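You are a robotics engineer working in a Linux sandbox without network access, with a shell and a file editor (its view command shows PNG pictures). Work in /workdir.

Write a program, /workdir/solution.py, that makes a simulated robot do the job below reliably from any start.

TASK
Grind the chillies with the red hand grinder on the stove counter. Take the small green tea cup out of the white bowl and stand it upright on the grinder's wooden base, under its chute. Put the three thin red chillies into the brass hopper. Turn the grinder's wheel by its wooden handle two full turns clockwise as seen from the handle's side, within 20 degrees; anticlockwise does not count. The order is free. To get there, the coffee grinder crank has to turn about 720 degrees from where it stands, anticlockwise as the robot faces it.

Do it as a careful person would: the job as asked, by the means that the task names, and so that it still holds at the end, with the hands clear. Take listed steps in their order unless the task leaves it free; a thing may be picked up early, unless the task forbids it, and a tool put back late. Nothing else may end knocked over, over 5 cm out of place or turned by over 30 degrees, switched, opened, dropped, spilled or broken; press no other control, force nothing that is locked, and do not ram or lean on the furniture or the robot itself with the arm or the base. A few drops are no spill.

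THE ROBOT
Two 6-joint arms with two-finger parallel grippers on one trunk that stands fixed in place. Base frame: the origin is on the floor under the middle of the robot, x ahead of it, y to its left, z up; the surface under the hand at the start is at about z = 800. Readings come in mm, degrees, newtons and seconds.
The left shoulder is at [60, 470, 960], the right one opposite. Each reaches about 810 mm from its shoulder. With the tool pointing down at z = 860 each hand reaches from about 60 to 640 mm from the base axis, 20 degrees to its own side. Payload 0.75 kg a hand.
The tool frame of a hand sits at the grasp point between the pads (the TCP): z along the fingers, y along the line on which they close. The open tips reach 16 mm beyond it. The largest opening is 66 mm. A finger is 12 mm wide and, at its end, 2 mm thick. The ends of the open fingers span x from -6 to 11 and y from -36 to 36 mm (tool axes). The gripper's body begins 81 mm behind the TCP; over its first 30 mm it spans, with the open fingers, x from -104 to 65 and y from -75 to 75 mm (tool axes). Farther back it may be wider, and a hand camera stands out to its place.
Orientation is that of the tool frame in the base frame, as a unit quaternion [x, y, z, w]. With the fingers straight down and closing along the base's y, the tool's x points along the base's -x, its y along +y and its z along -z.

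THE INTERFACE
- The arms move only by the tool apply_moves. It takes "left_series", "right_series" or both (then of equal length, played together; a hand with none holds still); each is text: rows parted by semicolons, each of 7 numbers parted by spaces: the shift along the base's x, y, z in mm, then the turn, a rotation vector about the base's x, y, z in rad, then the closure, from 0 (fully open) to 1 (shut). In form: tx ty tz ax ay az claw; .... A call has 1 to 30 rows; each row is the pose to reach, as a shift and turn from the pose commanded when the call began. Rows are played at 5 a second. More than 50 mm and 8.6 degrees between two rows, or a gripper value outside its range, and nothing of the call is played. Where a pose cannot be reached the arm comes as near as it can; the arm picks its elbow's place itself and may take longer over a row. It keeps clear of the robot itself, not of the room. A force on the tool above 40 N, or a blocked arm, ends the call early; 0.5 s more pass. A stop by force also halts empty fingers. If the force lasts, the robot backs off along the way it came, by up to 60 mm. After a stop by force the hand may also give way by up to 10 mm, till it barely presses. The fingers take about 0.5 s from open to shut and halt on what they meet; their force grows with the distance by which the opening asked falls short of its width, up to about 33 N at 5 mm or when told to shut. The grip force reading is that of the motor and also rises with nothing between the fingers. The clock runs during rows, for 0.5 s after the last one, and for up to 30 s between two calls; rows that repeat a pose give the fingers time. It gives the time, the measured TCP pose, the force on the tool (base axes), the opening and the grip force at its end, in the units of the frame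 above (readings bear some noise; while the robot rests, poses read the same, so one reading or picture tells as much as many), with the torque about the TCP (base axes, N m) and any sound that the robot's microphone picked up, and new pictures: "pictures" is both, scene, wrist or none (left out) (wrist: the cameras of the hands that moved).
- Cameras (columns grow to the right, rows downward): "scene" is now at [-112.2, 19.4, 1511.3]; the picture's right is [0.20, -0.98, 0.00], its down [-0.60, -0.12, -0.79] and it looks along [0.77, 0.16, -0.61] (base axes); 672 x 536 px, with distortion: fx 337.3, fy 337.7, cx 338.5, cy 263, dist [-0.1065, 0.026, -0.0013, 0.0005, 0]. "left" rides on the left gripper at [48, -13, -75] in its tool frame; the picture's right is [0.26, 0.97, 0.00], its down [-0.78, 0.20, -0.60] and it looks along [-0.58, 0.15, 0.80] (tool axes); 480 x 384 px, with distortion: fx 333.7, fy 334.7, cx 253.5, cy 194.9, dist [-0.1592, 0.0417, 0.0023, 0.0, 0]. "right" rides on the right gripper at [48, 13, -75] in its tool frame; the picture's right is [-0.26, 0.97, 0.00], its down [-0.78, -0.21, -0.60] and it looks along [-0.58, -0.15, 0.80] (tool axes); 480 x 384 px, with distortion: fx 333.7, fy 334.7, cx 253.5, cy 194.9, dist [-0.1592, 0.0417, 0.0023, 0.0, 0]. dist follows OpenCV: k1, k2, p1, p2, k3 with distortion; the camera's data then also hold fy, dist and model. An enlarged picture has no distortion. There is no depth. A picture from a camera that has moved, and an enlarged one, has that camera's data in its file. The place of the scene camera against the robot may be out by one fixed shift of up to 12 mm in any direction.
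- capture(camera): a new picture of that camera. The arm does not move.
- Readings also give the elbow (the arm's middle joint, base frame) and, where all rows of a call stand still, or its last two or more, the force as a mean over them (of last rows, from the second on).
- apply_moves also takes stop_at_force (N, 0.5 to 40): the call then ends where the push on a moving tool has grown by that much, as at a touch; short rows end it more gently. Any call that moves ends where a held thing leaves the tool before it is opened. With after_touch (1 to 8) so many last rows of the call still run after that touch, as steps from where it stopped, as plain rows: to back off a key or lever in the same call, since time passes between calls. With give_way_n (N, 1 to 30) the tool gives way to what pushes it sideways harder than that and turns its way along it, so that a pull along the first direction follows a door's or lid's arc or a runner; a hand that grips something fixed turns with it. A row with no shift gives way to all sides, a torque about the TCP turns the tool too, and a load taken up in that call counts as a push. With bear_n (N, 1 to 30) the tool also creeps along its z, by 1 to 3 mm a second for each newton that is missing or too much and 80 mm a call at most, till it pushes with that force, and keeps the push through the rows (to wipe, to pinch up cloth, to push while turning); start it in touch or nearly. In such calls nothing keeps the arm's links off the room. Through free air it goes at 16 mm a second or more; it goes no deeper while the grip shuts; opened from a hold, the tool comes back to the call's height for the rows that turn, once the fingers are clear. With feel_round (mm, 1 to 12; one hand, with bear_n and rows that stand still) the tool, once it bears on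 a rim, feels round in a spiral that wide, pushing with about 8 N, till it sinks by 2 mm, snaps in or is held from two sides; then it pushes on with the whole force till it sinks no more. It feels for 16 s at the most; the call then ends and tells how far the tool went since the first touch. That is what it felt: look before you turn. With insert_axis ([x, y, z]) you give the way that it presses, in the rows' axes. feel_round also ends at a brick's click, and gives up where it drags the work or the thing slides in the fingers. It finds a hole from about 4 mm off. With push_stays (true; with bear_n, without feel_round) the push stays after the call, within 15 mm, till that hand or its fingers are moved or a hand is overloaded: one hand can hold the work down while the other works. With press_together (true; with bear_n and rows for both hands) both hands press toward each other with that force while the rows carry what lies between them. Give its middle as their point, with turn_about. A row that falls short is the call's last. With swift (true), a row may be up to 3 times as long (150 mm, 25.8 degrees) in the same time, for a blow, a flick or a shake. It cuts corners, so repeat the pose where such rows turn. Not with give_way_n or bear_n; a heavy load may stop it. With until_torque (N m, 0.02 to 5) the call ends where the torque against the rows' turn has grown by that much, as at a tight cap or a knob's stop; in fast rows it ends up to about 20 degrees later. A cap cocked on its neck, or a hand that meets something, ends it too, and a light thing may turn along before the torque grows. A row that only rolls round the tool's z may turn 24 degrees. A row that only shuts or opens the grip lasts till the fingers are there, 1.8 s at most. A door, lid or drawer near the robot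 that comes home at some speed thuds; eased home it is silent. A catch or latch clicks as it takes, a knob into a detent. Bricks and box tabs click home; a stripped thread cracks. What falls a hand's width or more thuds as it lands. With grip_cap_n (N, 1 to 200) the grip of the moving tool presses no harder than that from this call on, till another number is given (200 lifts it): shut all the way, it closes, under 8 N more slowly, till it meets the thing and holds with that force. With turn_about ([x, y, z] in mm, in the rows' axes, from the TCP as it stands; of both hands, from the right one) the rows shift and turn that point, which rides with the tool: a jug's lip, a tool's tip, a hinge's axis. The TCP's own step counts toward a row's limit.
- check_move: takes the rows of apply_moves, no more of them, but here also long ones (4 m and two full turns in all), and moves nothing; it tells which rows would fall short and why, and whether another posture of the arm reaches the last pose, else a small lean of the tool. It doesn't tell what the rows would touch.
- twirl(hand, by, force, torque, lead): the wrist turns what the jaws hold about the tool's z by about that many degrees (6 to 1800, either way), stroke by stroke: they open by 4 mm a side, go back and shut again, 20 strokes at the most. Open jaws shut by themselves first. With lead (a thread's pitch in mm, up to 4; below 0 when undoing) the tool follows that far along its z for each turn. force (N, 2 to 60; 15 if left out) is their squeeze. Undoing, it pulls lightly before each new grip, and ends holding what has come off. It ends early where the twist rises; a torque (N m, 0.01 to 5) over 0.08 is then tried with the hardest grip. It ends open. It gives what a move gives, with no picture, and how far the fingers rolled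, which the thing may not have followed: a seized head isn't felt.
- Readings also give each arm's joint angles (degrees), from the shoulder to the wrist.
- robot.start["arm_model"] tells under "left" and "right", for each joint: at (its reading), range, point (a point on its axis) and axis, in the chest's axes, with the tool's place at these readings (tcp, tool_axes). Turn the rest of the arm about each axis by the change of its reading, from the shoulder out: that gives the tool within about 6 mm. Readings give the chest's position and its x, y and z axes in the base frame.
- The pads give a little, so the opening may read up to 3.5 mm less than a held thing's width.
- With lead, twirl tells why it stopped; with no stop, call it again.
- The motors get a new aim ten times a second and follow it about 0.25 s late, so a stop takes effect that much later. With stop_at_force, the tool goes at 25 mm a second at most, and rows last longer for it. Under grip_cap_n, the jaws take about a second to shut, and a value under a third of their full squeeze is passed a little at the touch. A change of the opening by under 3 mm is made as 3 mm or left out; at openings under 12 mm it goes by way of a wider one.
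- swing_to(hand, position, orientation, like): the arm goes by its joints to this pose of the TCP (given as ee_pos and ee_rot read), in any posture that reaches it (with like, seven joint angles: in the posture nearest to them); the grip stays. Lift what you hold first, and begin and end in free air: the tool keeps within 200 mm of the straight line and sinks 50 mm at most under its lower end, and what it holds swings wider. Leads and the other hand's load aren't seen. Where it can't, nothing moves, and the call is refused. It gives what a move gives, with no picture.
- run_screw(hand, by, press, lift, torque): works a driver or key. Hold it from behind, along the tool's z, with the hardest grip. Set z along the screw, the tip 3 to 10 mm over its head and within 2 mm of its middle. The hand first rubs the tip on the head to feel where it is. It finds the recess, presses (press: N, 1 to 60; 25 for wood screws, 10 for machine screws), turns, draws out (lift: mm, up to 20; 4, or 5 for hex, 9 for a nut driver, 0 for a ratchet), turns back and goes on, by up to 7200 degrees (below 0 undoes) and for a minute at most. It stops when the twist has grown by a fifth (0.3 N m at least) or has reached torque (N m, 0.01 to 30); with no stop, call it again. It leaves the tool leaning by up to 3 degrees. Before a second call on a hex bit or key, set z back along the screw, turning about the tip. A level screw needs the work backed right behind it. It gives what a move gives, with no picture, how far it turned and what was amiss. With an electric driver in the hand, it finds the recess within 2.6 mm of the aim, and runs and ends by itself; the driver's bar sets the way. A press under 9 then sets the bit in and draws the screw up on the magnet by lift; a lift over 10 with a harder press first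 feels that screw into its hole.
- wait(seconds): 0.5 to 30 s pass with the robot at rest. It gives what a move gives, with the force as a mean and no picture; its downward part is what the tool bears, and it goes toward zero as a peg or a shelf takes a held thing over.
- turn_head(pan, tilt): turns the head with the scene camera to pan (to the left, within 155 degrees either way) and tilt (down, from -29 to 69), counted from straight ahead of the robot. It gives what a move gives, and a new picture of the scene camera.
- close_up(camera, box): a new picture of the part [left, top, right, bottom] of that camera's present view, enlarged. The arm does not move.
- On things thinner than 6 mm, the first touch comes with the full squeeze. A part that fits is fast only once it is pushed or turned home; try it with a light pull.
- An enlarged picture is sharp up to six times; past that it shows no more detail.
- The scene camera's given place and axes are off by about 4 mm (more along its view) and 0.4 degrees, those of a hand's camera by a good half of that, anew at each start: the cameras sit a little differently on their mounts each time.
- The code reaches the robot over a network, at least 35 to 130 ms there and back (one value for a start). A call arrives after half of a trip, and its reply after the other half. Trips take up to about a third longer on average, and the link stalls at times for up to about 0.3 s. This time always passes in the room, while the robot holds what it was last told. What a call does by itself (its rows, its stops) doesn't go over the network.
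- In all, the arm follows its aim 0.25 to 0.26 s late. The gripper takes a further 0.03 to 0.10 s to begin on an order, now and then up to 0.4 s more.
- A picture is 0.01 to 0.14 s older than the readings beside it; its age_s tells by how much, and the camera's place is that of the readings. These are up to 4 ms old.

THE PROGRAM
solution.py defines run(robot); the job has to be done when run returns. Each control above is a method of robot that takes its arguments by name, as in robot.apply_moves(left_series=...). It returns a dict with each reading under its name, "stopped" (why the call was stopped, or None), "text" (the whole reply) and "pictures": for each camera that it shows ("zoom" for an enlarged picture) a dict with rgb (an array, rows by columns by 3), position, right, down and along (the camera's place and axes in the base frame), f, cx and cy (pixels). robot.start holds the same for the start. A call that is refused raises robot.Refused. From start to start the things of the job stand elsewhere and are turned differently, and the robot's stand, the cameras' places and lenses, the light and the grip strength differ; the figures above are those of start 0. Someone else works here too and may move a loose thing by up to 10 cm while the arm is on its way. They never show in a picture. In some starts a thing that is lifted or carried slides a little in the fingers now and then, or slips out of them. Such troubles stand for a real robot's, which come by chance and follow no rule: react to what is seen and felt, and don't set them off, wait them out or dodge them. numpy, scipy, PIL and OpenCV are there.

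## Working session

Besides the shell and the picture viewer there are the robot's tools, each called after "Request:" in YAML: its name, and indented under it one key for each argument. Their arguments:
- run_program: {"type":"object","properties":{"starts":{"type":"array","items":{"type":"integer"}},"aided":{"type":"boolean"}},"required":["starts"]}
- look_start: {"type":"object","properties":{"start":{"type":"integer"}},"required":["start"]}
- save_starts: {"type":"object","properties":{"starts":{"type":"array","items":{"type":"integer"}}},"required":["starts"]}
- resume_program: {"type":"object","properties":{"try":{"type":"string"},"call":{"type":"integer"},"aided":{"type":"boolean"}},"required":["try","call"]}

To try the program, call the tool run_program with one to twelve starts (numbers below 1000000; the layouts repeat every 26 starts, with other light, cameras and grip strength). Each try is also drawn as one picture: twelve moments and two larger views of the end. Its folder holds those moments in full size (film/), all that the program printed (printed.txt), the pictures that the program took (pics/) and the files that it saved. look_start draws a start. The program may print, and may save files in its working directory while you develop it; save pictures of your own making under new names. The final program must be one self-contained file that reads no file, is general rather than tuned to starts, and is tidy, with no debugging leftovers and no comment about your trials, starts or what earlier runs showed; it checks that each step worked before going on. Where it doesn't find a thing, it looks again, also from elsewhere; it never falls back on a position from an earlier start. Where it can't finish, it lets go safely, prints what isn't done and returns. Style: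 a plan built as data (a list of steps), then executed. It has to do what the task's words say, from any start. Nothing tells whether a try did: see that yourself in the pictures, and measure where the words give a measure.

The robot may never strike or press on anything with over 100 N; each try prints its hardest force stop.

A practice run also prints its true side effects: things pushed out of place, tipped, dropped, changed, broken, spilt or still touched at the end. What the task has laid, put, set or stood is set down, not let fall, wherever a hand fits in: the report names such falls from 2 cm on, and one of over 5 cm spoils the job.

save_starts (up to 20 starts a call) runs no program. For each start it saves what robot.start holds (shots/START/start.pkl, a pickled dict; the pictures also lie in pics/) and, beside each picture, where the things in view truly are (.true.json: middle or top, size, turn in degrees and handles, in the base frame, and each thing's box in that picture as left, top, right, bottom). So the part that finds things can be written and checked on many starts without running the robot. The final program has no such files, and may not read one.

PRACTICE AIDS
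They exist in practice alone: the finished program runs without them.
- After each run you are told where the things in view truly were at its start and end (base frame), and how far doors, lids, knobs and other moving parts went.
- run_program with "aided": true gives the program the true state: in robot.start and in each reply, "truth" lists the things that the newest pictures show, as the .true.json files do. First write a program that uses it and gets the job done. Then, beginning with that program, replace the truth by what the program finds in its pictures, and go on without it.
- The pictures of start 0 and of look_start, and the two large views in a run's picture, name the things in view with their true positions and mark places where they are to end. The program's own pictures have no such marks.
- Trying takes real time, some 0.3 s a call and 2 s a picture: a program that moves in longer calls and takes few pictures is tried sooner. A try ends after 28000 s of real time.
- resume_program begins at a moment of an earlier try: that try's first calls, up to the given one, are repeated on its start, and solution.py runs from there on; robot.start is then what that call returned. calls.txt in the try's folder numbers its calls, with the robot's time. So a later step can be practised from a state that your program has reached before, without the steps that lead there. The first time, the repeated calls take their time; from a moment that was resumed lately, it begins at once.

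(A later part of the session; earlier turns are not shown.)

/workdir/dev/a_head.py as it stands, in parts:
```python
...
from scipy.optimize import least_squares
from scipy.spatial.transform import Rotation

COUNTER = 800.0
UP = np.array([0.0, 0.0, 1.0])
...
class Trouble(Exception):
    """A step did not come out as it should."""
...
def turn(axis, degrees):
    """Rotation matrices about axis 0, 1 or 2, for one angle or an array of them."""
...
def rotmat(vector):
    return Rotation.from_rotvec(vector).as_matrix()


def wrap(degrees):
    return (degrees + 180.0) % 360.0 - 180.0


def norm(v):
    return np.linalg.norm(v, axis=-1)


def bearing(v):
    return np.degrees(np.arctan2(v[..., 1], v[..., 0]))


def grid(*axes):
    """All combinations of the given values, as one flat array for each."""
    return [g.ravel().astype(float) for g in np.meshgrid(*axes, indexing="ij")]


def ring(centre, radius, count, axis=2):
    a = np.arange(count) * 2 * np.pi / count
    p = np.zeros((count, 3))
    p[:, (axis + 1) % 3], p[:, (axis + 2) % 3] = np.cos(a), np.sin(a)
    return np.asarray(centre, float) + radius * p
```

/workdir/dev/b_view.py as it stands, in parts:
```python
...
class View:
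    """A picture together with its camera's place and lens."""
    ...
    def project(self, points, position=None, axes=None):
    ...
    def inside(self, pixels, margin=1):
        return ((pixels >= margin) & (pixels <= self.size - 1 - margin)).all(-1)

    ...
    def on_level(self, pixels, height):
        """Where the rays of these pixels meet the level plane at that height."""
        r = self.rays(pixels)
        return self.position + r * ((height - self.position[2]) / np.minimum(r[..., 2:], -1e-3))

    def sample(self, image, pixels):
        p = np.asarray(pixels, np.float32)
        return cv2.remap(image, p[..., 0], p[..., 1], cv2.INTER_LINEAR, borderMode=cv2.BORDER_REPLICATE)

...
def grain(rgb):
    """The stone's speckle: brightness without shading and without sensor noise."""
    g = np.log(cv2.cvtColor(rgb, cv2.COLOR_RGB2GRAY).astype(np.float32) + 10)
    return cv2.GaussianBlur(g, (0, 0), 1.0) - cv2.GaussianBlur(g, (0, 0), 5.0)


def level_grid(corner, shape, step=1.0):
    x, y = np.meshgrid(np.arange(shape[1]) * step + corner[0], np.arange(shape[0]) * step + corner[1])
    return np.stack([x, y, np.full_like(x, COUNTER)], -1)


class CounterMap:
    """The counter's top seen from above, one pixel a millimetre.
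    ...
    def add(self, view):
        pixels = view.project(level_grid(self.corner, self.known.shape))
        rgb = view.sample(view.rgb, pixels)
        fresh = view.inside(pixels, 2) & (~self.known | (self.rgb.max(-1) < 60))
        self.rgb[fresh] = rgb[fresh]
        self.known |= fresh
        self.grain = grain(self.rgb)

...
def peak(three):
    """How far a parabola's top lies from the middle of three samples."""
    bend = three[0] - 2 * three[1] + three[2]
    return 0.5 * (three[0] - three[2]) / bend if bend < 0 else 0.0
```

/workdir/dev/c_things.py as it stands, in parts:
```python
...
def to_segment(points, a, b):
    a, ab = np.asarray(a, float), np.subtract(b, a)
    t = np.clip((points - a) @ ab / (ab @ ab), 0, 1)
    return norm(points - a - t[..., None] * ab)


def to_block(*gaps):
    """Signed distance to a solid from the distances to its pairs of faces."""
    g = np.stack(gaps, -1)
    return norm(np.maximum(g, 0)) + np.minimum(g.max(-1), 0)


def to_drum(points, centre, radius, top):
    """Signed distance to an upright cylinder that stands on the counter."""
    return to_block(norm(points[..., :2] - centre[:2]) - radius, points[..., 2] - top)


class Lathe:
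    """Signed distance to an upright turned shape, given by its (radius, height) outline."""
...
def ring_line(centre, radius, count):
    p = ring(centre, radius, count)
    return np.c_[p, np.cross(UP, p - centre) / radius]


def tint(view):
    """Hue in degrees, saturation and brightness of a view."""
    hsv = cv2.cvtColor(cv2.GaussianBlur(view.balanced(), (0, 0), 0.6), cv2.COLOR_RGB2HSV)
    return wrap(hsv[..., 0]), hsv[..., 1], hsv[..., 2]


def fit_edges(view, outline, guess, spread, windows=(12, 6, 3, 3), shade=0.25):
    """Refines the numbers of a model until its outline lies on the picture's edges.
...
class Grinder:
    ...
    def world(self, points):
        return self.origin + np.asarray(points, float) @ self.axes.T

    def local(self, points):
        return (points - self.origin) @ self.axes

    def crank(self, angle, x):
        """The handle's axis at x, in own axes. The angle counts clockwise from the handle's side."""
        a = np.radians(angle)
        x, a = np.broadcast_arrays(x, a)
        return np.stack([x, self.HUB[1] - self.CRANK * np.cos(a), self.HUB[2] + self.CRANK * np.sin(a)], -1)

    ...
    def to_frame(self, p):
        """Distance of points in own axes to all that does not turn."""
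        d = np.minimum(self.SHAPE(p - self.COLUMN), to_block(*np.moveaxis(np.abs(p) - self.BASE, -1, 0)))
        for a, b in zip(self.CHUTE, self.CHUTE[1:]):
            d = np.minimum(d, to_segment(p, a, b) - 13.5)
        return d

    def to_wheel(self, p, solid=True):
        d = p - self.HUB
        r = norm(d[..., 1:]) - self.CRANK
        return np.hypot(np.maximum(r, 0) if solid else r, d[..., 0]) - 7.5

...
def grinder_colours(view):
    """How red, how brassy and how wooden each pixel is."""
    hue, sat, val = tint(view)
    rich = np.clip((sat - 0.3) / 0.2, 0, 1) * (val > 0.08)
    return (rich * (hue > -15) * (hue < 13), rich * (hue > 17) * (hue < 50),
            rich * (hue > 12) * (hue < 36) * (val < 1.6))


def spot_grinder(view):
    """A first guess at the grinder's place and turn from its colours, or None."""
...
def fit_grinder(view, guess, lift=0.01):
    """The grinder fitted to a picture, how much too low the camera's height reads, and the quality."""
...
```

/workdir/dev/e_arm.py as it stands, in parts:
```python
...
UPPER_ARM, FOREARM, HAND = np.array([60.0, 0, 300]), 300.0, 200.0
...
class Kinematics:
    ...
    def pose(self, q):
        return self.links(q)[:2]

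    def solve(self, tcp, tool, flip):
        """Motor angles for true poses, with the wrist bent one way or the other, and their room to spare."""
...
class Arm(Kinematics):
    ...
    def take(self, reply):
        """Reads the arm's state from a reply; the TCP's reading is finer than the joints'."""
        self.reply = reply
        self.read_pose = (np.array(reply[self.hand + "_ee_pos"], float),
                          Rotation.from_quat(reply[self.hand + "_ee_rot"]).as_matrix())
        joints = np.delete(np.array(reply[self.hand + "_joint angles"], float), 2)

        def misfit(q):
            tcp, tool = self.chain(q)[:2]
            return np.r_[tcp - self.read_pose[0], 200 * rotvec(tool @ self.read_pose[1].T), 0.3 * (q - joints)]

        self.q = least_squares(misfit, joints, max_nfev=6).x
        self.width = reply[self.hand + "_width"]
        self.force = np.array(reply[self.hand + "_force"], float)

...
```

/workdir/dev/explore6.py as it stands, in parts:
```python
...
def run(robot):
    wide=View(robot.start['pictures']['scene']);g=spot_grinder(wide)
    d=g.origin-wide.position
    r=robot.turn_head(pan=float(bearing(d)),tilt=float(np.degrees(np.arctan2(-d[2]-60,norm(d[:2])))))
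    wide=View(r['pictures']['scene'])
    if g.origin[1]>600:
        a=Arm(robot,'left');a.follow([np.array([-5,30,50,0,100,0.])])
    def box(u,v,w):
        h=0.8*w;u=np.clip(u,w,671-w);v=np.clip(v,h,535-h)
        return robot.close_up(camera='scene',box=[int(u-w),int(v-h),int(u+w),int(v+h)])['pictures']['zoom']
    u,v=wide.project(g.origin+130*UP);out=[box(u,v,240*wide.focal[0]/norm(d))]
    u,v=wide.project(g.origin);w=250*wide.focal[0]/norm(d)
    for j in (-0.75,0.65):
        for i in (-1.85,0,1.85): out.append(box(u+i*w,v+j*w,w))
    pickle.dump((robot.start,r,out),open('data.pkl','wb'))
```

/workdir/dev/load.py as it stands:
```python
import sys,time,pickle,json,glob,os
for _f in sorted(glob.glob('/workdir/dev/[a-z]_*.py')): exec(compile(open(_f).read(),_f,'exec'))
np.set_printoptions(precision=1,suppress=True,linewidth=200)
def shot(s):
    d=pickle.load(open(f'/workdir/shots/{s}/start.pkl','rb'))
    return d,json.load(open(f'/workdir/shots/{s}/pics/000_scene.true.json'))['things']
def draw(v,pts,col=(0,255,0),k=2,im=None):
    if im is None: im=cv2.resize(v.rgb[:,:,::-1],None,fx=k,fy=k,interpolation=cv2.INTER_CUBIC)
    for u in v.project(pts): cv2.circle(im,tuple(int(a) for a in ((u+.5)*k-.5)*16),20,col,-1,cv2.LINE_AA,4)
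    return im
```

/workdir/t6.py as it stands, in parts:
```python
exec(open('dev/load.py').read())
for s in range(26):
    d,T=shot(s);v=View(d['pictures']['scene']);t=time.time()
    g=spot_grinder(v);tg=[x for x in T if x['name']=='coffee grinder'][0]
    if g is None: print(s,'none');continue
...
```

View /workdir/m0.png

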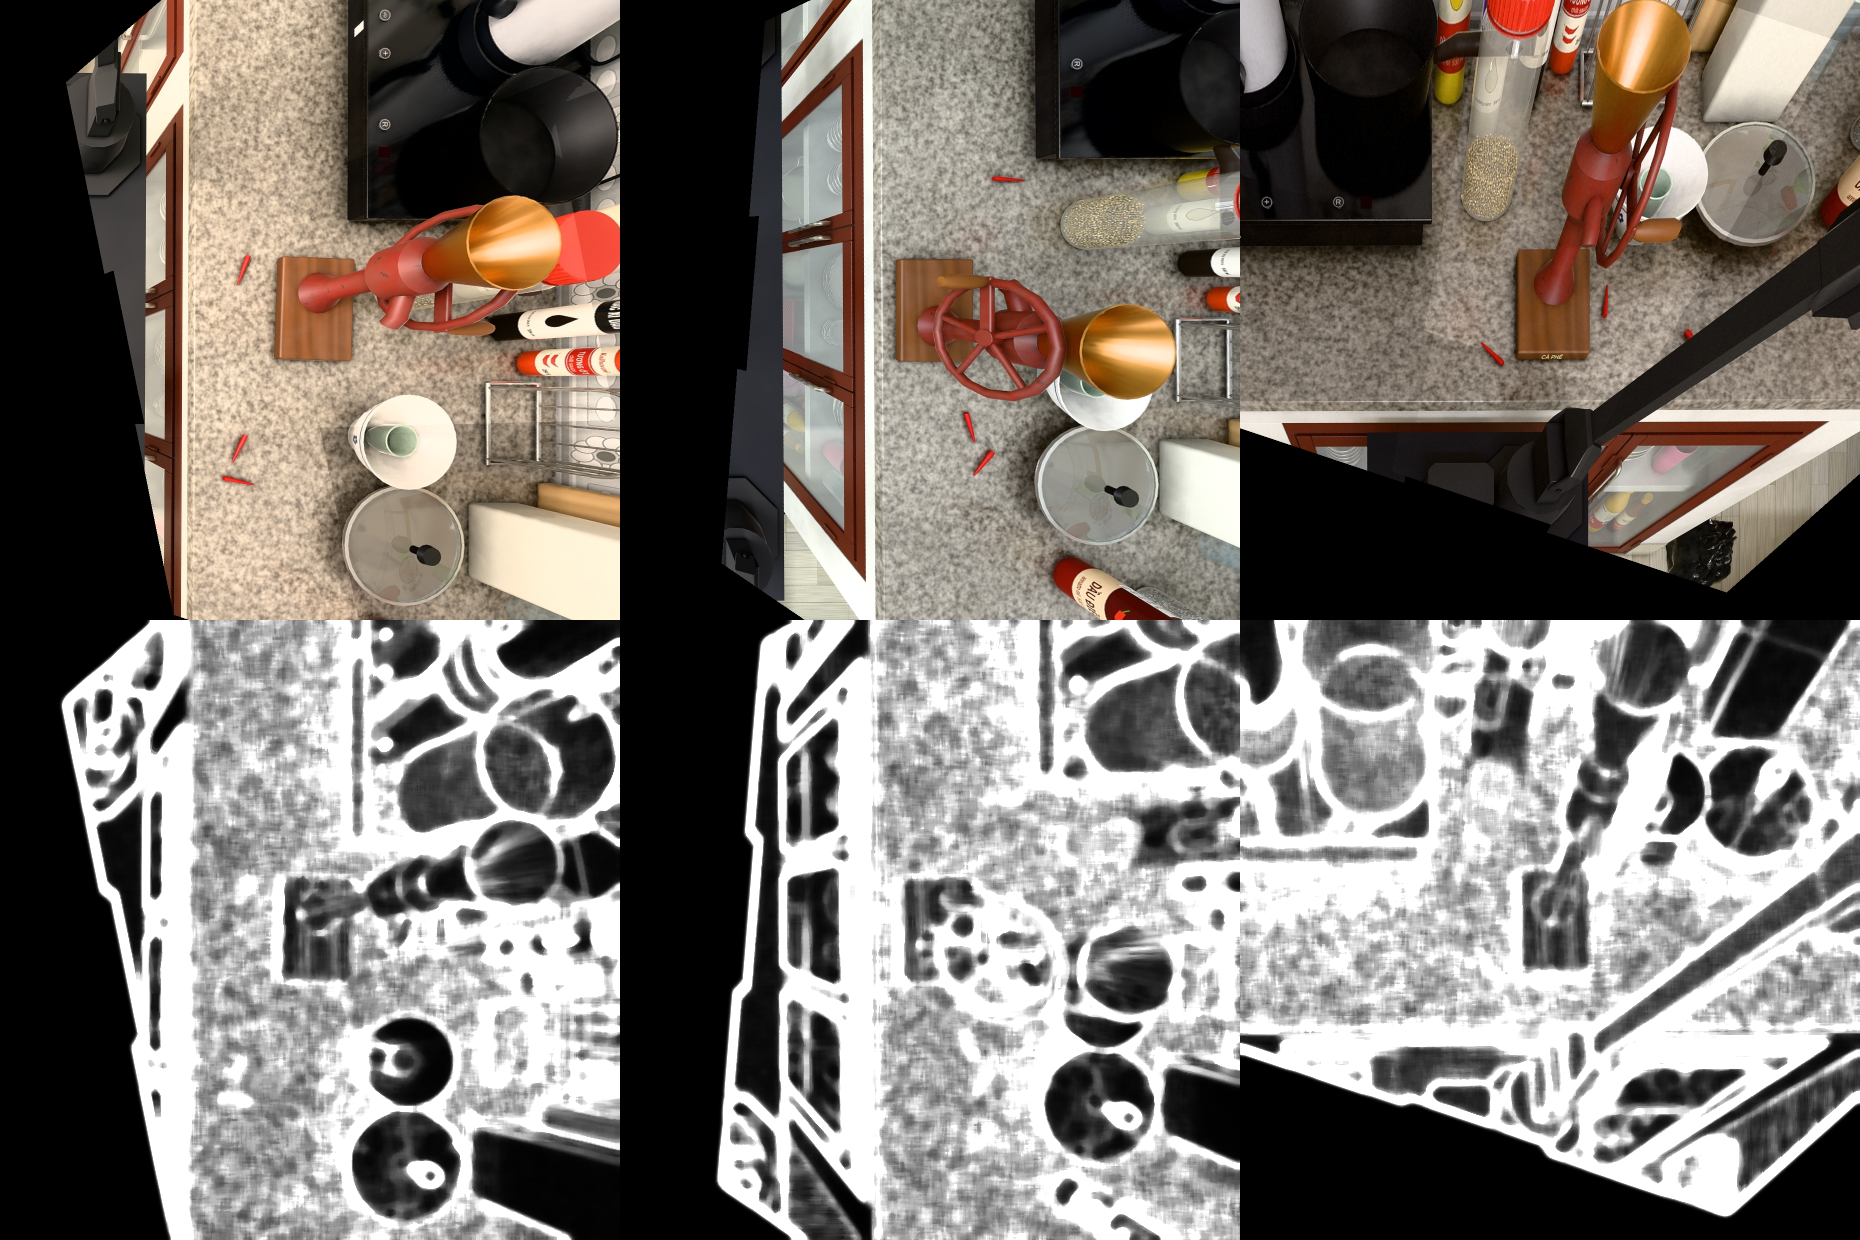

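```bash
cd /workdir; cat > dev/d_loose.py <<'E'

def crank_angle(view, grinder, near=0.0, within=180.0):
    """The wheel's angle in a picture, from its wooden handle and its spokes, or None if they are hidden."""
    red, _, wood = grinder_colours(view)
    angles = near + np.arange(-within, within + 0.1, 1.0)
    eye = grinder.local(view.position)
    xs, rs = np.array([76.0, 86, 96, 106, 116, 122]), np.array([9.5, 11.5, 11.5, 11.5, 11.0, 9.0])
    core = grinder.crank(angles[:, None], xs)
    side = np.cross(core - eye, [1, 0, 0])
    side *= rs[:, None] / norm(side)[..., None]
    steps = np.arange(8, 300, 4.0)[:, None]

    def seen(points):
        sight = (eye - points) / norm(eye - points)[..., None]
        p = points[..., None, :] + steps * sight[..., None, :]
        free = np.minimum(grinder.to_frame(p), grinder.to_wheel(p, False)).min(-1) > 1
        return free & view.inside(view.project(grinder.world(points)))

    def value(image, points):
        return view.sample(image, view.project(grinder.world(points)))

    def evidence(image, inner, outer):
        """Colour inside a part that is missing just beside it."""
        return ((value(image, inner) - value(image, outer)) * (seen(inner) & seen(outer))).sum(1)

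    score = sum(evidence(wood, core + k * a * side, core + k * b * side)
                for k in (1, -1) for a, b in ((0.75, 1.25), (0.3, 1.7)))
    for spoke, half in ((0, 7.0), (72, 4.5), (144, 4.5), (216, 4.5), (288, 4.5)):
        out = (grinder.crank(angles + spoke, grinder.HUB[0]) - grinder.HUB)[:, None] / grinder.CRANK
        core = grinder.HUB + out * np.array([32.0, 48, 64])[:, None]
        side = np.cross(core - eye, out)
        side /= norm(side)[..., None]
        score = score + sum(evidence(red, core + k * 0.5 * half * side, core + k * (half + 4) * side) for k in (1, -1))
    score = ndimage.gaussian_filter1d(score, 1.0)
    best = int(score.argmax())
    rivals = score[np.abs(wrap(angles - angles[best])) > 20]
    if score[best] < 6 or (len(rivals) and score[best] < rivals.max() + 2) or best in (0, len(angles) - 1):
        return None
    return angles[best] + peak(score[best - 1:best + 2])


# ---------------------------------------------------------------- cup, bowl and chillies

class Cup:
    """The tea cup: the middle of its foot, and its axis."""

    WALL = [(19.0, 0.0), (24.0, 8.0), (28.5, 24.0), (30.0, 45.0)]
    RADIUS, HEIGHT = WALL[-1]

    def __init__(self, foot, axis=UP):
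        self.foot, self.axis = np.array(foot, float), np.array(axis, float)

    @property
    def middle(self):
        return self.foot + self.axis * self.HEIGHT / 2

    @property
    def upright(self):
        return self.axis[2] > 0.96

    def hoops(self, count=36):
        axes = Rotation.align_vectors([self.axis], [UP])[0].as_matrix()
        return self.foot + np.vstack([ring(UP * z, r, count) for r, z in self.WALL]) @ axes.T

    def distance(self, points):
        d = points - self.middle
        along = d @ self.axis
        return to_block(norm(d - along[..., None] * self.axis) - self.RADIUS, np.abs(along) - self.HEIGHT / 2)


def cup_colour(view):
    """Which pixels have the cup's grey green."""
    hue, sat, val = tint(view)
    green = (hue > 85) & (hue < 175) & (sat > 0.085) & (sat < 0.6) & (val > 0.15)
    return cv2.morphologyEx(green.astype(np.uint8), cv2.MORPH_OPEN, np.ones((3, 3), np.uint8))


def cup_fit(view, green, hidden, guess, free):
    """Fits the cup's outline to the edge of its green patch.

    free is the spread allowed for its place and for its lean; gives the cup and the share of its patch explained."""
    contour = max(cv2.findContours(green, cv2.RETR_EXTERNAL, cv2.CHAIN_APPROX_NONE)[0], key=len)[:, 0]
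    contour = contour[view.inside(contour, 2) & (hidden[contour[:, 1], contour[:, 0]] == 0)]
    contour = contour[::1 + len(contour) // 150].astype(float)
    scale = view.focal[0] / norm(guess.middle - view.position)
    if len(contour) < 20:
        return guess, 0.0

    def cup(n):
        axis = rotmat(np.radians(n[3:])) @ guess.axis
        return Cup(guess.middle + n[:3] - axis * Cup.HEIGHT / 2, axis)

    def hull(n):
        return cv2.convexHull(view.project(cup(n).hoops()).astype(np.float32))[:, 0].astype(float)

    def misfit(n):
        corners = hull(n)
        edges = np.roll(corners, -1, 0) - corners
        normal = edges[:, ::-1] * (1, -1) / (norm(edges)[:, None] + 1e-9)
        out = ((contour[:, None] - corners) * normal).sum(-1).max(1) + 0.4
        return np.r_[np.where(out > 0, out, -np.log1p(np.abs(out))) * min(1.0, 2 / scale), n / free]

    n = np.zeros(6)
    for softness in (6.0, 0.8):
        n = least_squares(misfit, n, loss="cauchy", f_scale=softness, diff_step=None, jac=slopes(misfit),
                          max_nfev=25).x
    drawn = cv2.fillConvexPoly(np.zeros_like(green), np.int32(np.round(hull(n))), 1) > 0
    either = (drawn & (hidden == 0)) | (green > 0)
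    return cup(n), (drawn & (green > 0)).sum() / max(either.sum(), 1)


def slopes(function, step=0.15):
    """Coarse differences, for functions that are slightly rough."""
    return lambda n: np.stack([(function(n + d) - function(n - d)) / (2 * step) for d in step * np.eye(len(n))], -1)


def patches(mask, least):
    """The connected patches of a mask that have at least so many pixels, the largest first."""
    count, labels, stats, _ = cv2.connectedComponentsWithStats(mask.astype(np.uint8))
    for i in 1 + np.argsort(-stats[1:, cv2.CC_STAT_AREA])[:12]:
        if stats[i, cv2.CC_STAT_AREA] >= least:
            yield (labels == i).astype(np.uint8)


def pixels_of(mask):
    return np.argwhere(mask)[:, ::-1].astype(float)


class Bowl:
    """The white bowl."""

    RADIUS, HEIGHT, FLOOR = 85.0, 72.0, 14.0
    SHAPE = Lathe([(0, 0), (36, 0), (37, 10), (55, 25), (73, 48), (86, 72), (81, 72), (65, 48), (46, 26),
                   (28, 14), (0, 14)])

    def __init__(self, centre):
        self.centre = np.array([centre[0], centre[1], COUNTER])

    def distance(self, points):
        return self.SHAPE(points - self.centre)

    def hoops(self):
        return np.vstack([ring(self.centre + UP * z, r, 24) for r, z in ((37, 0), (60, 28), (86, 72))])


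def fit_bowl(view, near, hidden):
    """The bowl whose rim is seen around that place, or None."""
    def outline(n, check=True):
        lines = ring_line(np.r_[n, COUNTER + Bowl.HEIGHT], Bowl.RADIUS, 60)
        return lines, view.sample(hidden, view.project(lines[None, :, :3]))[0] == 0

    scale = view.focal[0] / norm(near - view.position)
    windows = [int(np.clip(w * scale, 3, 26)) for w in (16, 8, 3)]
    n, share = fit_edges(view, outline, near[:2], np.array([30.0, 30.0]), windows, shade=1.0)
    inner = view.project(ring(np.r_[n, COUNTER + 60], 62, 40)[None])
    _, sat, val = tint(view)
    white = view.sample(np.float32((val > 0.95) & (sat < 0.14)), inner)[view.inside(inner)]
    return Bowl(n) if share > 0.3 and len(white) and white.mean() > 0.2 else None


class Chilli:
    """A chilli that lies on the counter: its middle, and the way from its thick end to its tip."""

    LENGTH = 60.0

    def __init__(self, middle, way, whole=True):
        self.middle, self.way, self.whole = np.array(middle, float), np.array(way, float), whole

    def distance(self, points):
        return to_segment(points, self.middle - 25 * self.way, self.middle + 25 * self.way) - 5


def chilli_colour(view):
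    hue, sat, val = tint(view)
    return (np.abs(hue) < 14) & (sat > 0.55) & (val > 0.3)


def find_chillies(view, hidden):
    """The chillies that lie on the counter in this view; one that is partly hidden is marked so."""
    red, found = chilli_colour(view), []
    _, sat, val = tint(view)
    stone = (sat < 0.4) & (val > 0.2)
    count, labels, stats, _ = cv2.connectedComponentsWithStats((red & (hidden == 0)).astype(np.uint8))
    for i in 1 + np.flatnonzero(stats[1:, cv2.CC_STAT_AREA] >= 10):
        patch = (labels == i).astype(np.uint8)
        pixels = pixels_of(patch)
        spots = view.on_level(pixels, COUNTER + 4.5)
        away = spots.mean(0) - view.position
        if norm(away) > 4 * -away[2] or np.ptp(spots, axis=0).max() > 85:
            continue
        scale = view.focal[0] / norm(away)
        way = np.linalg.svd(spots - spots.mean(0), full_matrices=False)[2][0]
        across = np.cross(UP, way)
        along = (spots - spots.mean(0)) @ way
        length = np.ptp(along)
        width = 4 * ((spots @ across).std()) * -away[2] / np.hypot(away[2], away @ across)
        size = 2 * int(2 + 3 * scale) + 1
        border = cv2.dilate(patch, np.ones((size, size), np.uint8)) > cv2.dilate(patch, np.ones((3, 3), np.uint8))
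        whole = not (border & (hidden > 0)).any() and view.inside(pixels, 2).all()
        border &= hidden == 0
        if not (46 if whole else 14) < length < 80 or not 3.5 < width < 13 + 2 / scale or stone[border].mean() < 0.8:
            continue
        ends = spots.mean(0) + np.outer([along.min(), along.max()], way)
        bulk = (norm(spots - view.position) / norm(away)) ** 3
        if np.average(along, weights=bulk) > (along.min() + along.max()) / 2:
            way, ends = -way, ends[::-1]
        blunt = 4.5 * abs(away @ way) / -away[2]
        found.append(Chilli(ends.mean(0) + 0.35 * blunt * way, way, whole))
    return found


def red_lids(view, hidden):
    """The places of the tall jars and bottles, known by their bright red tops and bodies."""
    hue, sat, val = tint(view)
    red = cv2.morphologyEx(np.uint8((np.abs(hue) < 13) & (sat > 0.6) & (val > 0.5) & (hidden == 0)),
                           cv2.MORPH_OPEN, np.ones((3, 3), np.uint8))
    found = []
    for patch in patches(red, 60):
        pixels = pixels_of(patch)
        spots = view.on_level(pixels, COUNTER + 227)
        if not 55 < np.ptp(spots, axis=0).max() < 150 or np.linalg.svd(spots - spots.mean(0))[1][1] ** 2 < 64 * len(spots):
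            continue

        def outline(n, check=True):
            top, low = (ring_line(np.r_[n, COUNTER + z], 48.0, 32) for z in (227, 204))
            far = (top[:, :2] - n) @ (n - view.position[:2]) > 0
            lines = np.vstack([top, low])
            return lines, np.r_[far, ~far] & (view.sample(hidden, view.project(lines[None, :, :3]))[0] == 0)

        n, share = fit_edges(view, outline, spots.mean(0)[:2], np.array([40.0, 40.0]), (10, 8, 4, 3), shade=0.05)
        if share > 0.55:
            found.append(np.r_[n, COUNTER])
    return found

E
cat > dev/f_world.py <<'E'

# ---------------------------------------------------------------- what is in the way

def hand_balls(hand, width):
    """Balls (x, y, z, radius in tool axes) that cover the fingers, and those that cover the rest of the hand."""
    fingers = [(x, side * (width / 2 + y), z, r) for side in (1, -1) for xs, y, z, r in (
        ((-1, 7), 1.2, 14.5, 1.6), ((-2.5, 8), 3.5, 6, 3.2), ((-5, 8), 6.5, -6, 5.2), ((-8, 10), 10.5, -20, 7.5),
        ((-12, 13), 14, -35, 10), ((-15, 16), 16, -51, 12), ((-9, 10), 16, -66, 12)) for x in xs]
    lens = 14 if hand == "right" else -14
    body = [(x, y, -85, 15) for x in (-8, 9) for y in (-64, -43, -21, 0, 21, 43, 64)]
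    body += [(-25, y, -90, 14) for y in (-28, 0, 28)] + [(17, y, -90, 11) for y in (-28, 0, 28)]
    body += [(-18, 0, -114, 26), (0, 0, -114, 27), (0, 0, -152, 35), (0, 0, -195, 38), (-50, 0, -123, 15)]
    body += [(x, y, z, 17) for x, z in ((-93, -112), (-74, -121)) for y in (-10, 10)]
    body += [(52, lens, -81, 13), (33, lens, -86, 8)]
    return np.array(fingers, float), np.array(body, float)


def arm_balls(links):
    """Balls along the forearm and the upper arm's end, as centres and radii."""
    _, _, elbow, wrist, fore = links
    own = np.array([(-10, 0, -35), (-12, 0, -78), (0, 0, -125), (0, 0, -170), (0, 0, -215), (0, 0, -258), (0, 0, -300)])
    return wrist[..., None, :] + own @ np.swapaxes(fore, -1, -2), np.array([42.0, 44, 33, 30, 30, 36, 48])


def placed(balls, tcp, tool):
    return tcp[..., None, :] + balls[:, :3] @ np.swapaxes(tool, -1, -2)


def body_balls(arm):
    """The whole arm as it stands, as centres and radii."""
    links = arm.links(arm.q)
    hand = np.vstack(hand_balls(arm.hand, arm.width))
    fore, radii = arm_balls(links)
    upper = np.linspace(arm.shoulder - 100 * UP, arm.shoulder, 3), np.linspace(arm.shoulder, links[2], 9)
    return (np.vstack([placed(hand, *links[:2]), fore, *upper]), np.r_[hand[:, 3], radii, [85] * 3, [50] * 9])


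def arm_shadow(view, arms):
    """Which pixels of the scene camera's view the arms cover."""
    mask = np.zeros(view.rgb.shape[:2], np.uint8)
    for arm in arms:
        centres, radii = body_balls(arm)
        depth = (centres - view.position) @ view.axes[2]
        for pixel, radius, d in zip(view.project(centres), radii, depth):
            if d > 60:
                cv2.circle(mask, tuple(map(int, pixel)), int((1.15 * radius + 12) * view.focal[0] / d), 1, -1)
    return mask


def grinder_shadow(view, grinder, margin=4.0, board=True):
    """Which pixels of a view the grinder covers, its wheel counted as spoked."""
    mask = np.zeros(view.rgb.shape[:2], np.uint8)

    def cover(points):
        points = grinder.world(points)
        points = points[(points - view.position) @ view.axes[2] > 15]
        if len(points) > 2:
            cv2.fillConvexPoly(mask, cv2.convexHull(np.int32(view.project(points)))[:, 0], 1)

    def rod(a, b, radius):
        cover(np.vstack([ring(end, radius + margin, 8, axis) for end in (a, b) for axis in range(3)]))

    outline = grinder.BODY + [grinder.THROAT, grinder.RIM]
    for pair in zip(outline, outline[1:]):
        cover(np.vstack([ring(grinder.COLUMN + UP * z, r + margin, 24) for r, z in pair]))
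    if board:
        cover(np.array(grid([-1, 1], [-1, 1], [0, 1])).T * (grinder.BASE + margin / 2))
    rim = ring(grinder.HUB, grinder.CRANK, 24, axis=0)
    for a, b in zip(rim, np.roll(rim, 1, 0)):
        rod(a, b, 7.5)
    for a, b in zip(grinder.CHUTE, grinder.CHUTE[1:]):
        rod(a, b, 13.5)
    for spoke in range(0, 360, 72):
        rod(grinder.HUB, grinder.crank(grinder.angle + spoke, grinder.HUB[0]), 6 if spoke else 10)
    rod(grinder.COLUMN + UP * grinder.HUB[2], grinder.HUB, 14)
    rod(grinder.crank(grinder.angle, 66), grinder.crank(grinder.angle, 120), 11.5)
    return mask


class Clutter:
    """Distance to whatever else stands on the counter.

    All that is not bare stone counts as a block, the higher the farther it lies from bare stone."""

    CELL, LEVELS = 4, np.arange(0, 420, 6.0)

    def __init__(self, counter, eye, hidden):
        self.corner = counter.corner
        k = self.CELL
        small = cv2.resize(counter.rgb, None, fx=1 / k, fy=1 / k, interpolation=cv2.INTER_AREA).astype(float) + 2
        rough = ndimage.median_filter(np.abs(counter.grain[::2, ::2]), 11)[::k // 2, ::k // 2]
        seen = (ndimage.minimum_filter(counter.known[::k, ::k], 3) > 0) & ~hidden
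        grey = seen & (small.max(-1) < 1.6 * small.min(-1)) & (small.min(-1) > 45) & (rough > 0.025)
        tone = small / np.median(small[grey], axis=0)
        smooth = ndimage.binary_opening(rough < 0.33 * np.median(rough[grey]), iterations=2)
        other = (tone.max(-1) < 0.3) | (tone.max(-1) > 1.7 * tone.min(-1))
        taken = ndimage.binary_opening(other, iterations=2) | ndimage.binary_dilation(smooth & seen, iterations=3)
        bare = ndimage.binary_opening(seen & ~taken, iterations=5)
        spots = level_grid(self.corner + k / 2, bare.shape, k)
        self.find_edge(spots, bare, eye)
        taken &= seen & (self.depth(spots) > 60)
        taken = ndimage.binary_closing(taken, iterations=3)
        raised = eye + (spots - eye) * (eye[2] - COUNTER) / (eye[2] - COUNTER - 35)
        cells = ((raised[..., :2] - self.corner) / k - 0.5).astype(np.float32)
        taken = cv2.remap(np.uint8(taken), cells[..., 0], cells[..., 1], cv2.INTER_NEAREST) > 0
        self.height = taken * np.minimum(62 + 0.35 * k * ndimage.distance_transform_edt(taken), 200)
        self.bare = bare
        self.table = np.full(bare.shape + self.LEVELS.shape, 500, np.float32)
        for top in range(62, 201, 9):
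            if (self.height >= top).any():
                flat = k * (ndimage.distance_transform_edt(self.height < top) - 0.5)
                gap = np.hypot(np.maximum(flat, 0)[..., None], np.maximum(self.LEVELS - top - 4, 0))
                self.table = np.minimum(self.table, gap.astype(np.float32))

    def find_edge(self, spots, bare, eye):
        """The counter's front edge: the longest side of the bare stone that faces the robot."""
        labels, _ = ndimage.label(bare)
        stone = spots[labels == 1 + np.bincount(labels.ravel())[1:].argmax()][:, :2]
        corners = cv2.approxPolyDP(cv2.convexHull(stone.astype(np.float32)), 12, True)[:, 0].astype(float)
        edges = np.roll(corners, -1, 0) - corners
        inward = edges[:, ::-1] * (-1, 1) / norm(edges)[:, None]
        inward *= np.sign(((stone.mean(0) - corners) * inward).sum(1))[:, None]
        side = (norm(edges) * (((corners - eye[:2]) * inward).sum(1) > 100)).argmax()
        self.edge, self.inward = corners[side], inward[side]

    def depth(self, points):
        """How far points lie behind the counter's front edge."""
        return (points[..., :2] - self.edge) @ self.inward

    def distance(self, points):
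        cell = np.clip(((points[..., :2] - self.corner) / self.CELL).astype(int), 0, self.table.shape[0] - 1)
        level = np.clip(((points[..., 2] - COUNTER) / 6).astype(int), 0, len(self.LEVELS) - 1)
        return self.table[cell[..., 1], cell[..., 0], level]


class World:
    """All that the arms must keep clear of."""

    BACK = 520.0
    DECK = np.array([175.0, 630.0, 840.0])

    def __init__(self, grinder, clutter, arms):
        self.grinder, self.clutter, self.arms = grinder, clutter, arms
        self.bowl, self.cup, self.jars, self.chillies = None, None, [], []

    def distance(self, points, without=()):
        """Distance of points to the nearest thing; without names those that may be touched."""
        gaps = [self.clutter.distance(points), self.BACK - self.clutter.depth(points),
                to_block(points[..., 0] - self.DECK[0], np.abs(points[..., 1]) - self.DECK[1],
                         points[..., 2] - self.DECK[2]),
                to_block(norm(points[..., :2] + (190, 0)) - 190, points[..., 2] - 2000)]
        gaps += [to_drum(points, jar, 50, COUNTER + 227) for jar in self.jars]
        if "counter" not in without:
            gaps.append(points[..., 2] - COUNTER)
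        if "grinder" not in without:
            gaps.append(self.grinder.distance(points, "handle" not in without))
        if self.bowl and "bowl" not in without:
            gaps.append(self.bowl.distance(points))
        if self.cup and "cup" not in without:
            gaps.append(self.cup.distance(points))
        return np.min(gaps, axis=0)

    def own_room(self, arm, links, hand):
        """How far the hand's body is from its own arm, and the arm from the other one."""
        _, _, elbow, wrist, _ = links
        rear = hand[..., -7:, :]
        down = (elbow - wrist) / FOREARM
        along = np.clip(((rear - wrist[..., None, :]) * down[..., None, :]).sum(-1), 30, FOREARM)
        gaps = [(norm(rear - wrist[..., None, :] - along[..., None] * down[..., None, :]) - 52).min(-1),
                (to_segment(hand, arm.shoulder - 120 * UP, arm.shoulder + 60 * UP) - 120).min(-1)]
        for other in self.arms:
            if other is not arm:
                tcp, _, other_elbow, other_wrist, _ = other.links(other.q)
                for a, b, radius in ((tcp, other_wrist, 135), (other_wrist, other_elbow, 80),
                                     (other_elbow, other.shoulder, 90)):
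                    gaps.append(to_segment(hand[..., ::3, :], a, b).min(-1) - radius)
        return np.min(gaps, axis=0) + 15

    def clearance(self, arm, q, width, fingers_may=(), load=None, load_may=(), body_may=()):
        """The least distance between the arm at these joint angles and anything else."""
        links = arm.links(q)
        fingers, body = hand_balls(arm.hand, width)
        fore, radii = arm_balls(links)
        hand = placed(body, *links[:2])
        gaps = [(self.distance(placed(fingers, *links[:2]), fingers_may) - fingers[:, 3]).min(-1),
                (self.distance(hand, body_may) - body[:, 3]).min(-1),
                (self.distance(fore, body_may) - radii).min(-1) - 6, self.own_room(arm, links, hand)]
        if load is not None:
            gaps.append((self.distance(placed(load, *links[:2]), load_may) - load[:, 3]).min(-1))
        return np.min(gaps, axis=0)

    def route(self, arm, goal, width, load=None, steady=False, wide=28.0):
        """Joint angles that lead the arm to goal with room to spare. steady keeps a load level."""
        ends = np.array([arm.q, goal])
        tcps, tools = arm.pose(ends)
        snug = np.minimum(self.clearance(arm, ends, width, load=load), wide)
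        level = tools[0][2]

        def free(q):
            tcp, tool = arm.pose(q)
            near = norm(tcp[:, None] - tcps) + 60 * norm(tool[:, None, :, 0] - tools[:, :, 0])
            need = np.minimum((snug - 1.5 - 0.15 * np.abs(snug) + 0.16 * near).min(1), wide)
            good = (self.clearance(arm, q, width, load=load) > need) & (tcp[:, 2] < COUNTER + 520)
            return good & (tool[:, 2] @ level > 0.9) if steady else good

        def passable(a, b):
            return free(arm.steps([a, b], 14.0)).all()

        if passable(*ends):
            return [goal]
        chance = np.random.default_rng(0)
        for count, spread in ((260, 1.0), (700, 1.8)):
            t = np.clip(chance.uniform(-0.35, 1.35, count), 0, 1)[:, None]
            size = spread * chance.uniform(0.15, 1, (count, 1))
            tcp = tcps[0] + t * (tcps[1] - tcps[0]) + size * chance.normal((0, 0, 80), (90, 90, 70), (count, 3))
            if steady:
                side = np.cross(UP, tools[:, :, 1].T.T)
                heading = wrap(bearing(side[1]) - bearing(side[0])) * t[:, 0] + size[:, 0] * chance.normal(0, 25, count)
                tool = turn(2, heading) @ tools[0]
            else:
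                tool = rotmat(size * chance.normal(0, 0.25, (count, 3))) @ arm.pose(ends[0] + t * (ends[1] - ends[0]))[1]
            tcp -= tool[:, :, 2] * chance.uniform(0, 50, (count, 1))
            q, spare = (np.concatenate(v) for v in zip(*(arm.solve(tcp, tool, flip) for flip in (1, -1))))
            q = q[spare > 1]
            nodes = np.vstack([ends, q[free(q)]])
            path = shortest_way(nodes, passable)
            if path is not None:
                return path
        raise Trouble(f"there is no free way for the {arm.hand} arm")


def shortest_way(nodes, passable):
    """The shortest chain of passable legs from the first set of joint angles to the second, or None."""
    cost = norm((nodes[:, None] - nodes) * (1.0, 1.0, 0.8, 0.4, 0.5, 0.3))
    cost += 0.004 * cost ** 2 + 6
    checked = {}
    for _ in range(500):
        length, before = dijkstra(cost, indices=0, return_predecessors=True)
        if length[1] > 1e5:
            return None
        chain = [1]
        while chain[-1]:
            chain.append(before[chain[-1]])
        for a, b in zip(chain, chain[1:]):
            if (a, b) not in checked:
                checked[a, b] = checked[b, a] = passable(nodes[a], nodes[b])
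            if not checked[a, b]:
                cost[a, b] = cost[b, a] = 1e6
                break
        else:
            return list(nodes[chain[-2::-1]])
    return None

E
sed -i 's/^from scipy.spatial.transform import Rotation/from scipy.sparse.csgraph import dijkstra\nfrom scipy.spatial.transform import Rotation/' dev/a_head.py
cat > t7.py <<'E'
exec(open('dev/load.py').read())
ims=[]
class FA(Kinematics):
    def __init__(s,h,st,q=None):
        super().__init__(h,st);s.q=np.delete(np.array(st[h+'_joint angles']),2) if q is None else q;s.width=66
for s in (0,1,9,19,20,23):
    st,r,Z=pickle.load(open(f'runs/009_start{s}/data.pkl','rb'));t=time.time()
    wide=View(r['pictures']['scene'])
    g=spot_grinder(wide);g,dz,sh=fit_grinder(View(Z[0]),g,10)
    M=CounterMap(g.origin);arms=[FA('right',st),FA('left',st,np.array([-5,30,50,0,100,0.]) if s==20 else None)]
    wide.position=wide.position+UP*dz;V=[]
    for z in Z:
        v=View(z);v.position=v.position+UP*dz;M.add(v);V.append(v)
    hid=lambda v:arm_shadow(v,arms)|grinder_shadow(v,g)
    ang=crank_angle(V[0],g)
    off=g.origin[:2]-[x for x in shot(s)[1] if x['name']=='coffee grinder'][0]['centre'][:2]
    ch=[c for v in V for c in find_chillies(v,hid(v))]
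    lids=red_lids(wide,hid(wide))
    print(s,'angle',ang,'lids',[l[:2]-off for l in lids]);print('  ',[(str(c.middle[:2]-off),round(bearing(c.way)),c.whole) for c in ch])
    cup=None;bowl=None
    for v in V:
        for p in patches(cup_colour(v),80):
            spot=v.on_level(pixels_of(p),840).mean(0)
            c,sc=cup_fit(v,p,hid(v),Cup([*spot[:2],814]),np.array([50,50,.01,.01,.01,.01]))
            if sc>.5:
                b=fit_bowl(v,c.foot,hid(v));print('   cup',c.foot-[*off,0],'%.2f'%sc,b and b.centre[:2]-off);cup=c;bowl=b or bowl
    H=hid(wide)
    if bowl: cv2.fillConvexPoly(H,cv2.convexHull(np.int32(wide.project(bowl.hoops())))[:,0],1)
    H=cv2.dilate(H,np.ones((5,5),np.uint8))
    px=wide.project(level_grid(M.corner+2,(310,310),4))
    C=Clutter(M,wide.position,wide.sample(H,px)>0)
    print('   edge',C.edge,C.inward,time.time()-t)
    a=cv2.resize(M.rgb[:,:,::-1],(620,620),interpolation=cv2.INTER_AREA)
    hh=cv2.resize(C.height,(620,620));a[...,1]=np.where(hh>0,np.clip(hh*1.2+60,0,255),a[...,1]);a[...,0]=np.where(cv2.resize(np.uint8(C.bare),(620,620))>0,200,a[...,0])
    ims.append(cv2.resize(a[::-1],(500,500)))
cv2.imwrite('m0.png',np.vstack([np.hstack(ims[:3]),np.hstack(ims[3:])]))
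E
python3 t7.py
```

```text
0 angle -1.2796727418899536 lids [array([685.7, 208.5])]
   [('[385.3 248.1]', -110, np.False_), ('[259.9 773.2]', 92, False), ('[382.5 240.4]', -111, np.True_), ('[ 374.  -114.1]', -116, np.True_), ('[ 373.7 -179. ]', -12, np.True_)]
   cup [642.  -89.7 814. ] 0.78 [631.8 -88.7]
   edge [252. 543.] [ 1. -0.] 5.285087823867798
1 angle None lids [array([687.1, 209.7])]
   [('[513.4 367.8]', -74, np.True_), ('[ 500.4 -115.9]', 93, np.False_), ('[508.7 384.2]', -78, np.False_), ('[513.2 367.5]', -75, np.True_), ('[ 500.5 -122.4]', 93, np.False_), ('[ 501.  -130.6]', 94, np.False_), ('[ 467.6 -278.5]', 136, np.True_), ('[ 500.2 -130.2]', 95, np.False_), ('[ 468.  -278.4]', 136, np.True_)]
   cup [1172.9 -801.5  814. ] 0.53 None
   cup [634.  -83.6 814. ] 0.87 [631.2 -86.5]
   cup [1349.  -599.2  814. ] 0.55 None
   edge [259. 113.] [ 1.  -0.1] 5.47870945930481
9 angle 0.12643025815486908 lids [array([787. , 111.2])]
   [('[ 559.8 -291.9]', -73, np.False_), ('[636.6 200.3]', -4, np.True_), ('[636.9 200.3]', -4, np.False_), ('[ 559.9 -292.7]', -73, np.True_), ('[ 585.6 -363.4]', -128, np.True_), ('[ 563.  -303.6]', -72, np.False_)]
   cup [ 742.3 -181.5  814. ] 0.57 [ 734.6 -185.8]
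   cup [ 723.  -173.2  814. ] 0.64 [ 734.3 -185.8]
   cup [1277.6 -928.8  814. ] 0.61 None
   edge [350. 466.] [1. 0.] 4.964339971542358
19 angle None lids [array([692.1, 210.7])]
   [('[997.3  67.5]', -104, np.False_), ('[518.3 347.6]', 150, False), ('[497.2 -38.9]', -61, np.True_), ('[255.3 749.3]', 84, False), ('[518.4 347.4]', 151, False), ('[497.  -38.7]', -61, np.True_), ('[1149.6 -703.4]', -17, np.False_), ('[505.4 -54.2]', -60, np.False_), ('[256.1 750.9]', 83, False), ('[497.3 -38.6]', -61, np.True_), ('[505.9 -54.2]', -60, np.False_), ('[ 445.7 -212.3]', -71, np.True_)]
   cup [635.6 -93.  814. ] 0.60 [636.8 -87. ]
   cup [647.2 -89.1 814. ] 0.77 [638.1 -88.3]
   edge [282. 754.] [ 1.  -0.1] 5.326519727706909
20 angle -0.2857363522052765 lids [array([ -10.3, 1092.7])]
   [('[228.2 882.7]', 85, np.True_), ('[ -3.2 784.4]', -40, np.False_), ('[228.2 882.9]', 85, np.True_), ('[227.3 870.6]', 85, np.False_), ('[  1.9 778.6]', 135, np.True_)]
   cup [ 285.4 1038.8  814. ] 0.56 [ 288.1 1036.4]
   cup [ 742.6 1452.4  814. ] 0.53 None
   cup [ 835.8 1330.8  814. ] 0.53 [ 854.8 1339.7]
   edge [-393.  648.] [-0.  1.] 5.276158094406128
23 angle 3.332790493965149 lids [array([643.4, 162.1])]
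   [('[ 373.7 -109.4]', -97, np.False_), ('[ 373.4 -118.1]', -92, np.False_), ('[ 373.9 -110. ]', -97, np.True_), ('[ 372.4 -122.2]', -98, np.False_), ('[ 319.1 -275.5]', -10, np.True_)]
   edge [224. 502.] [ 1. -0.] 5.721690893173218
```

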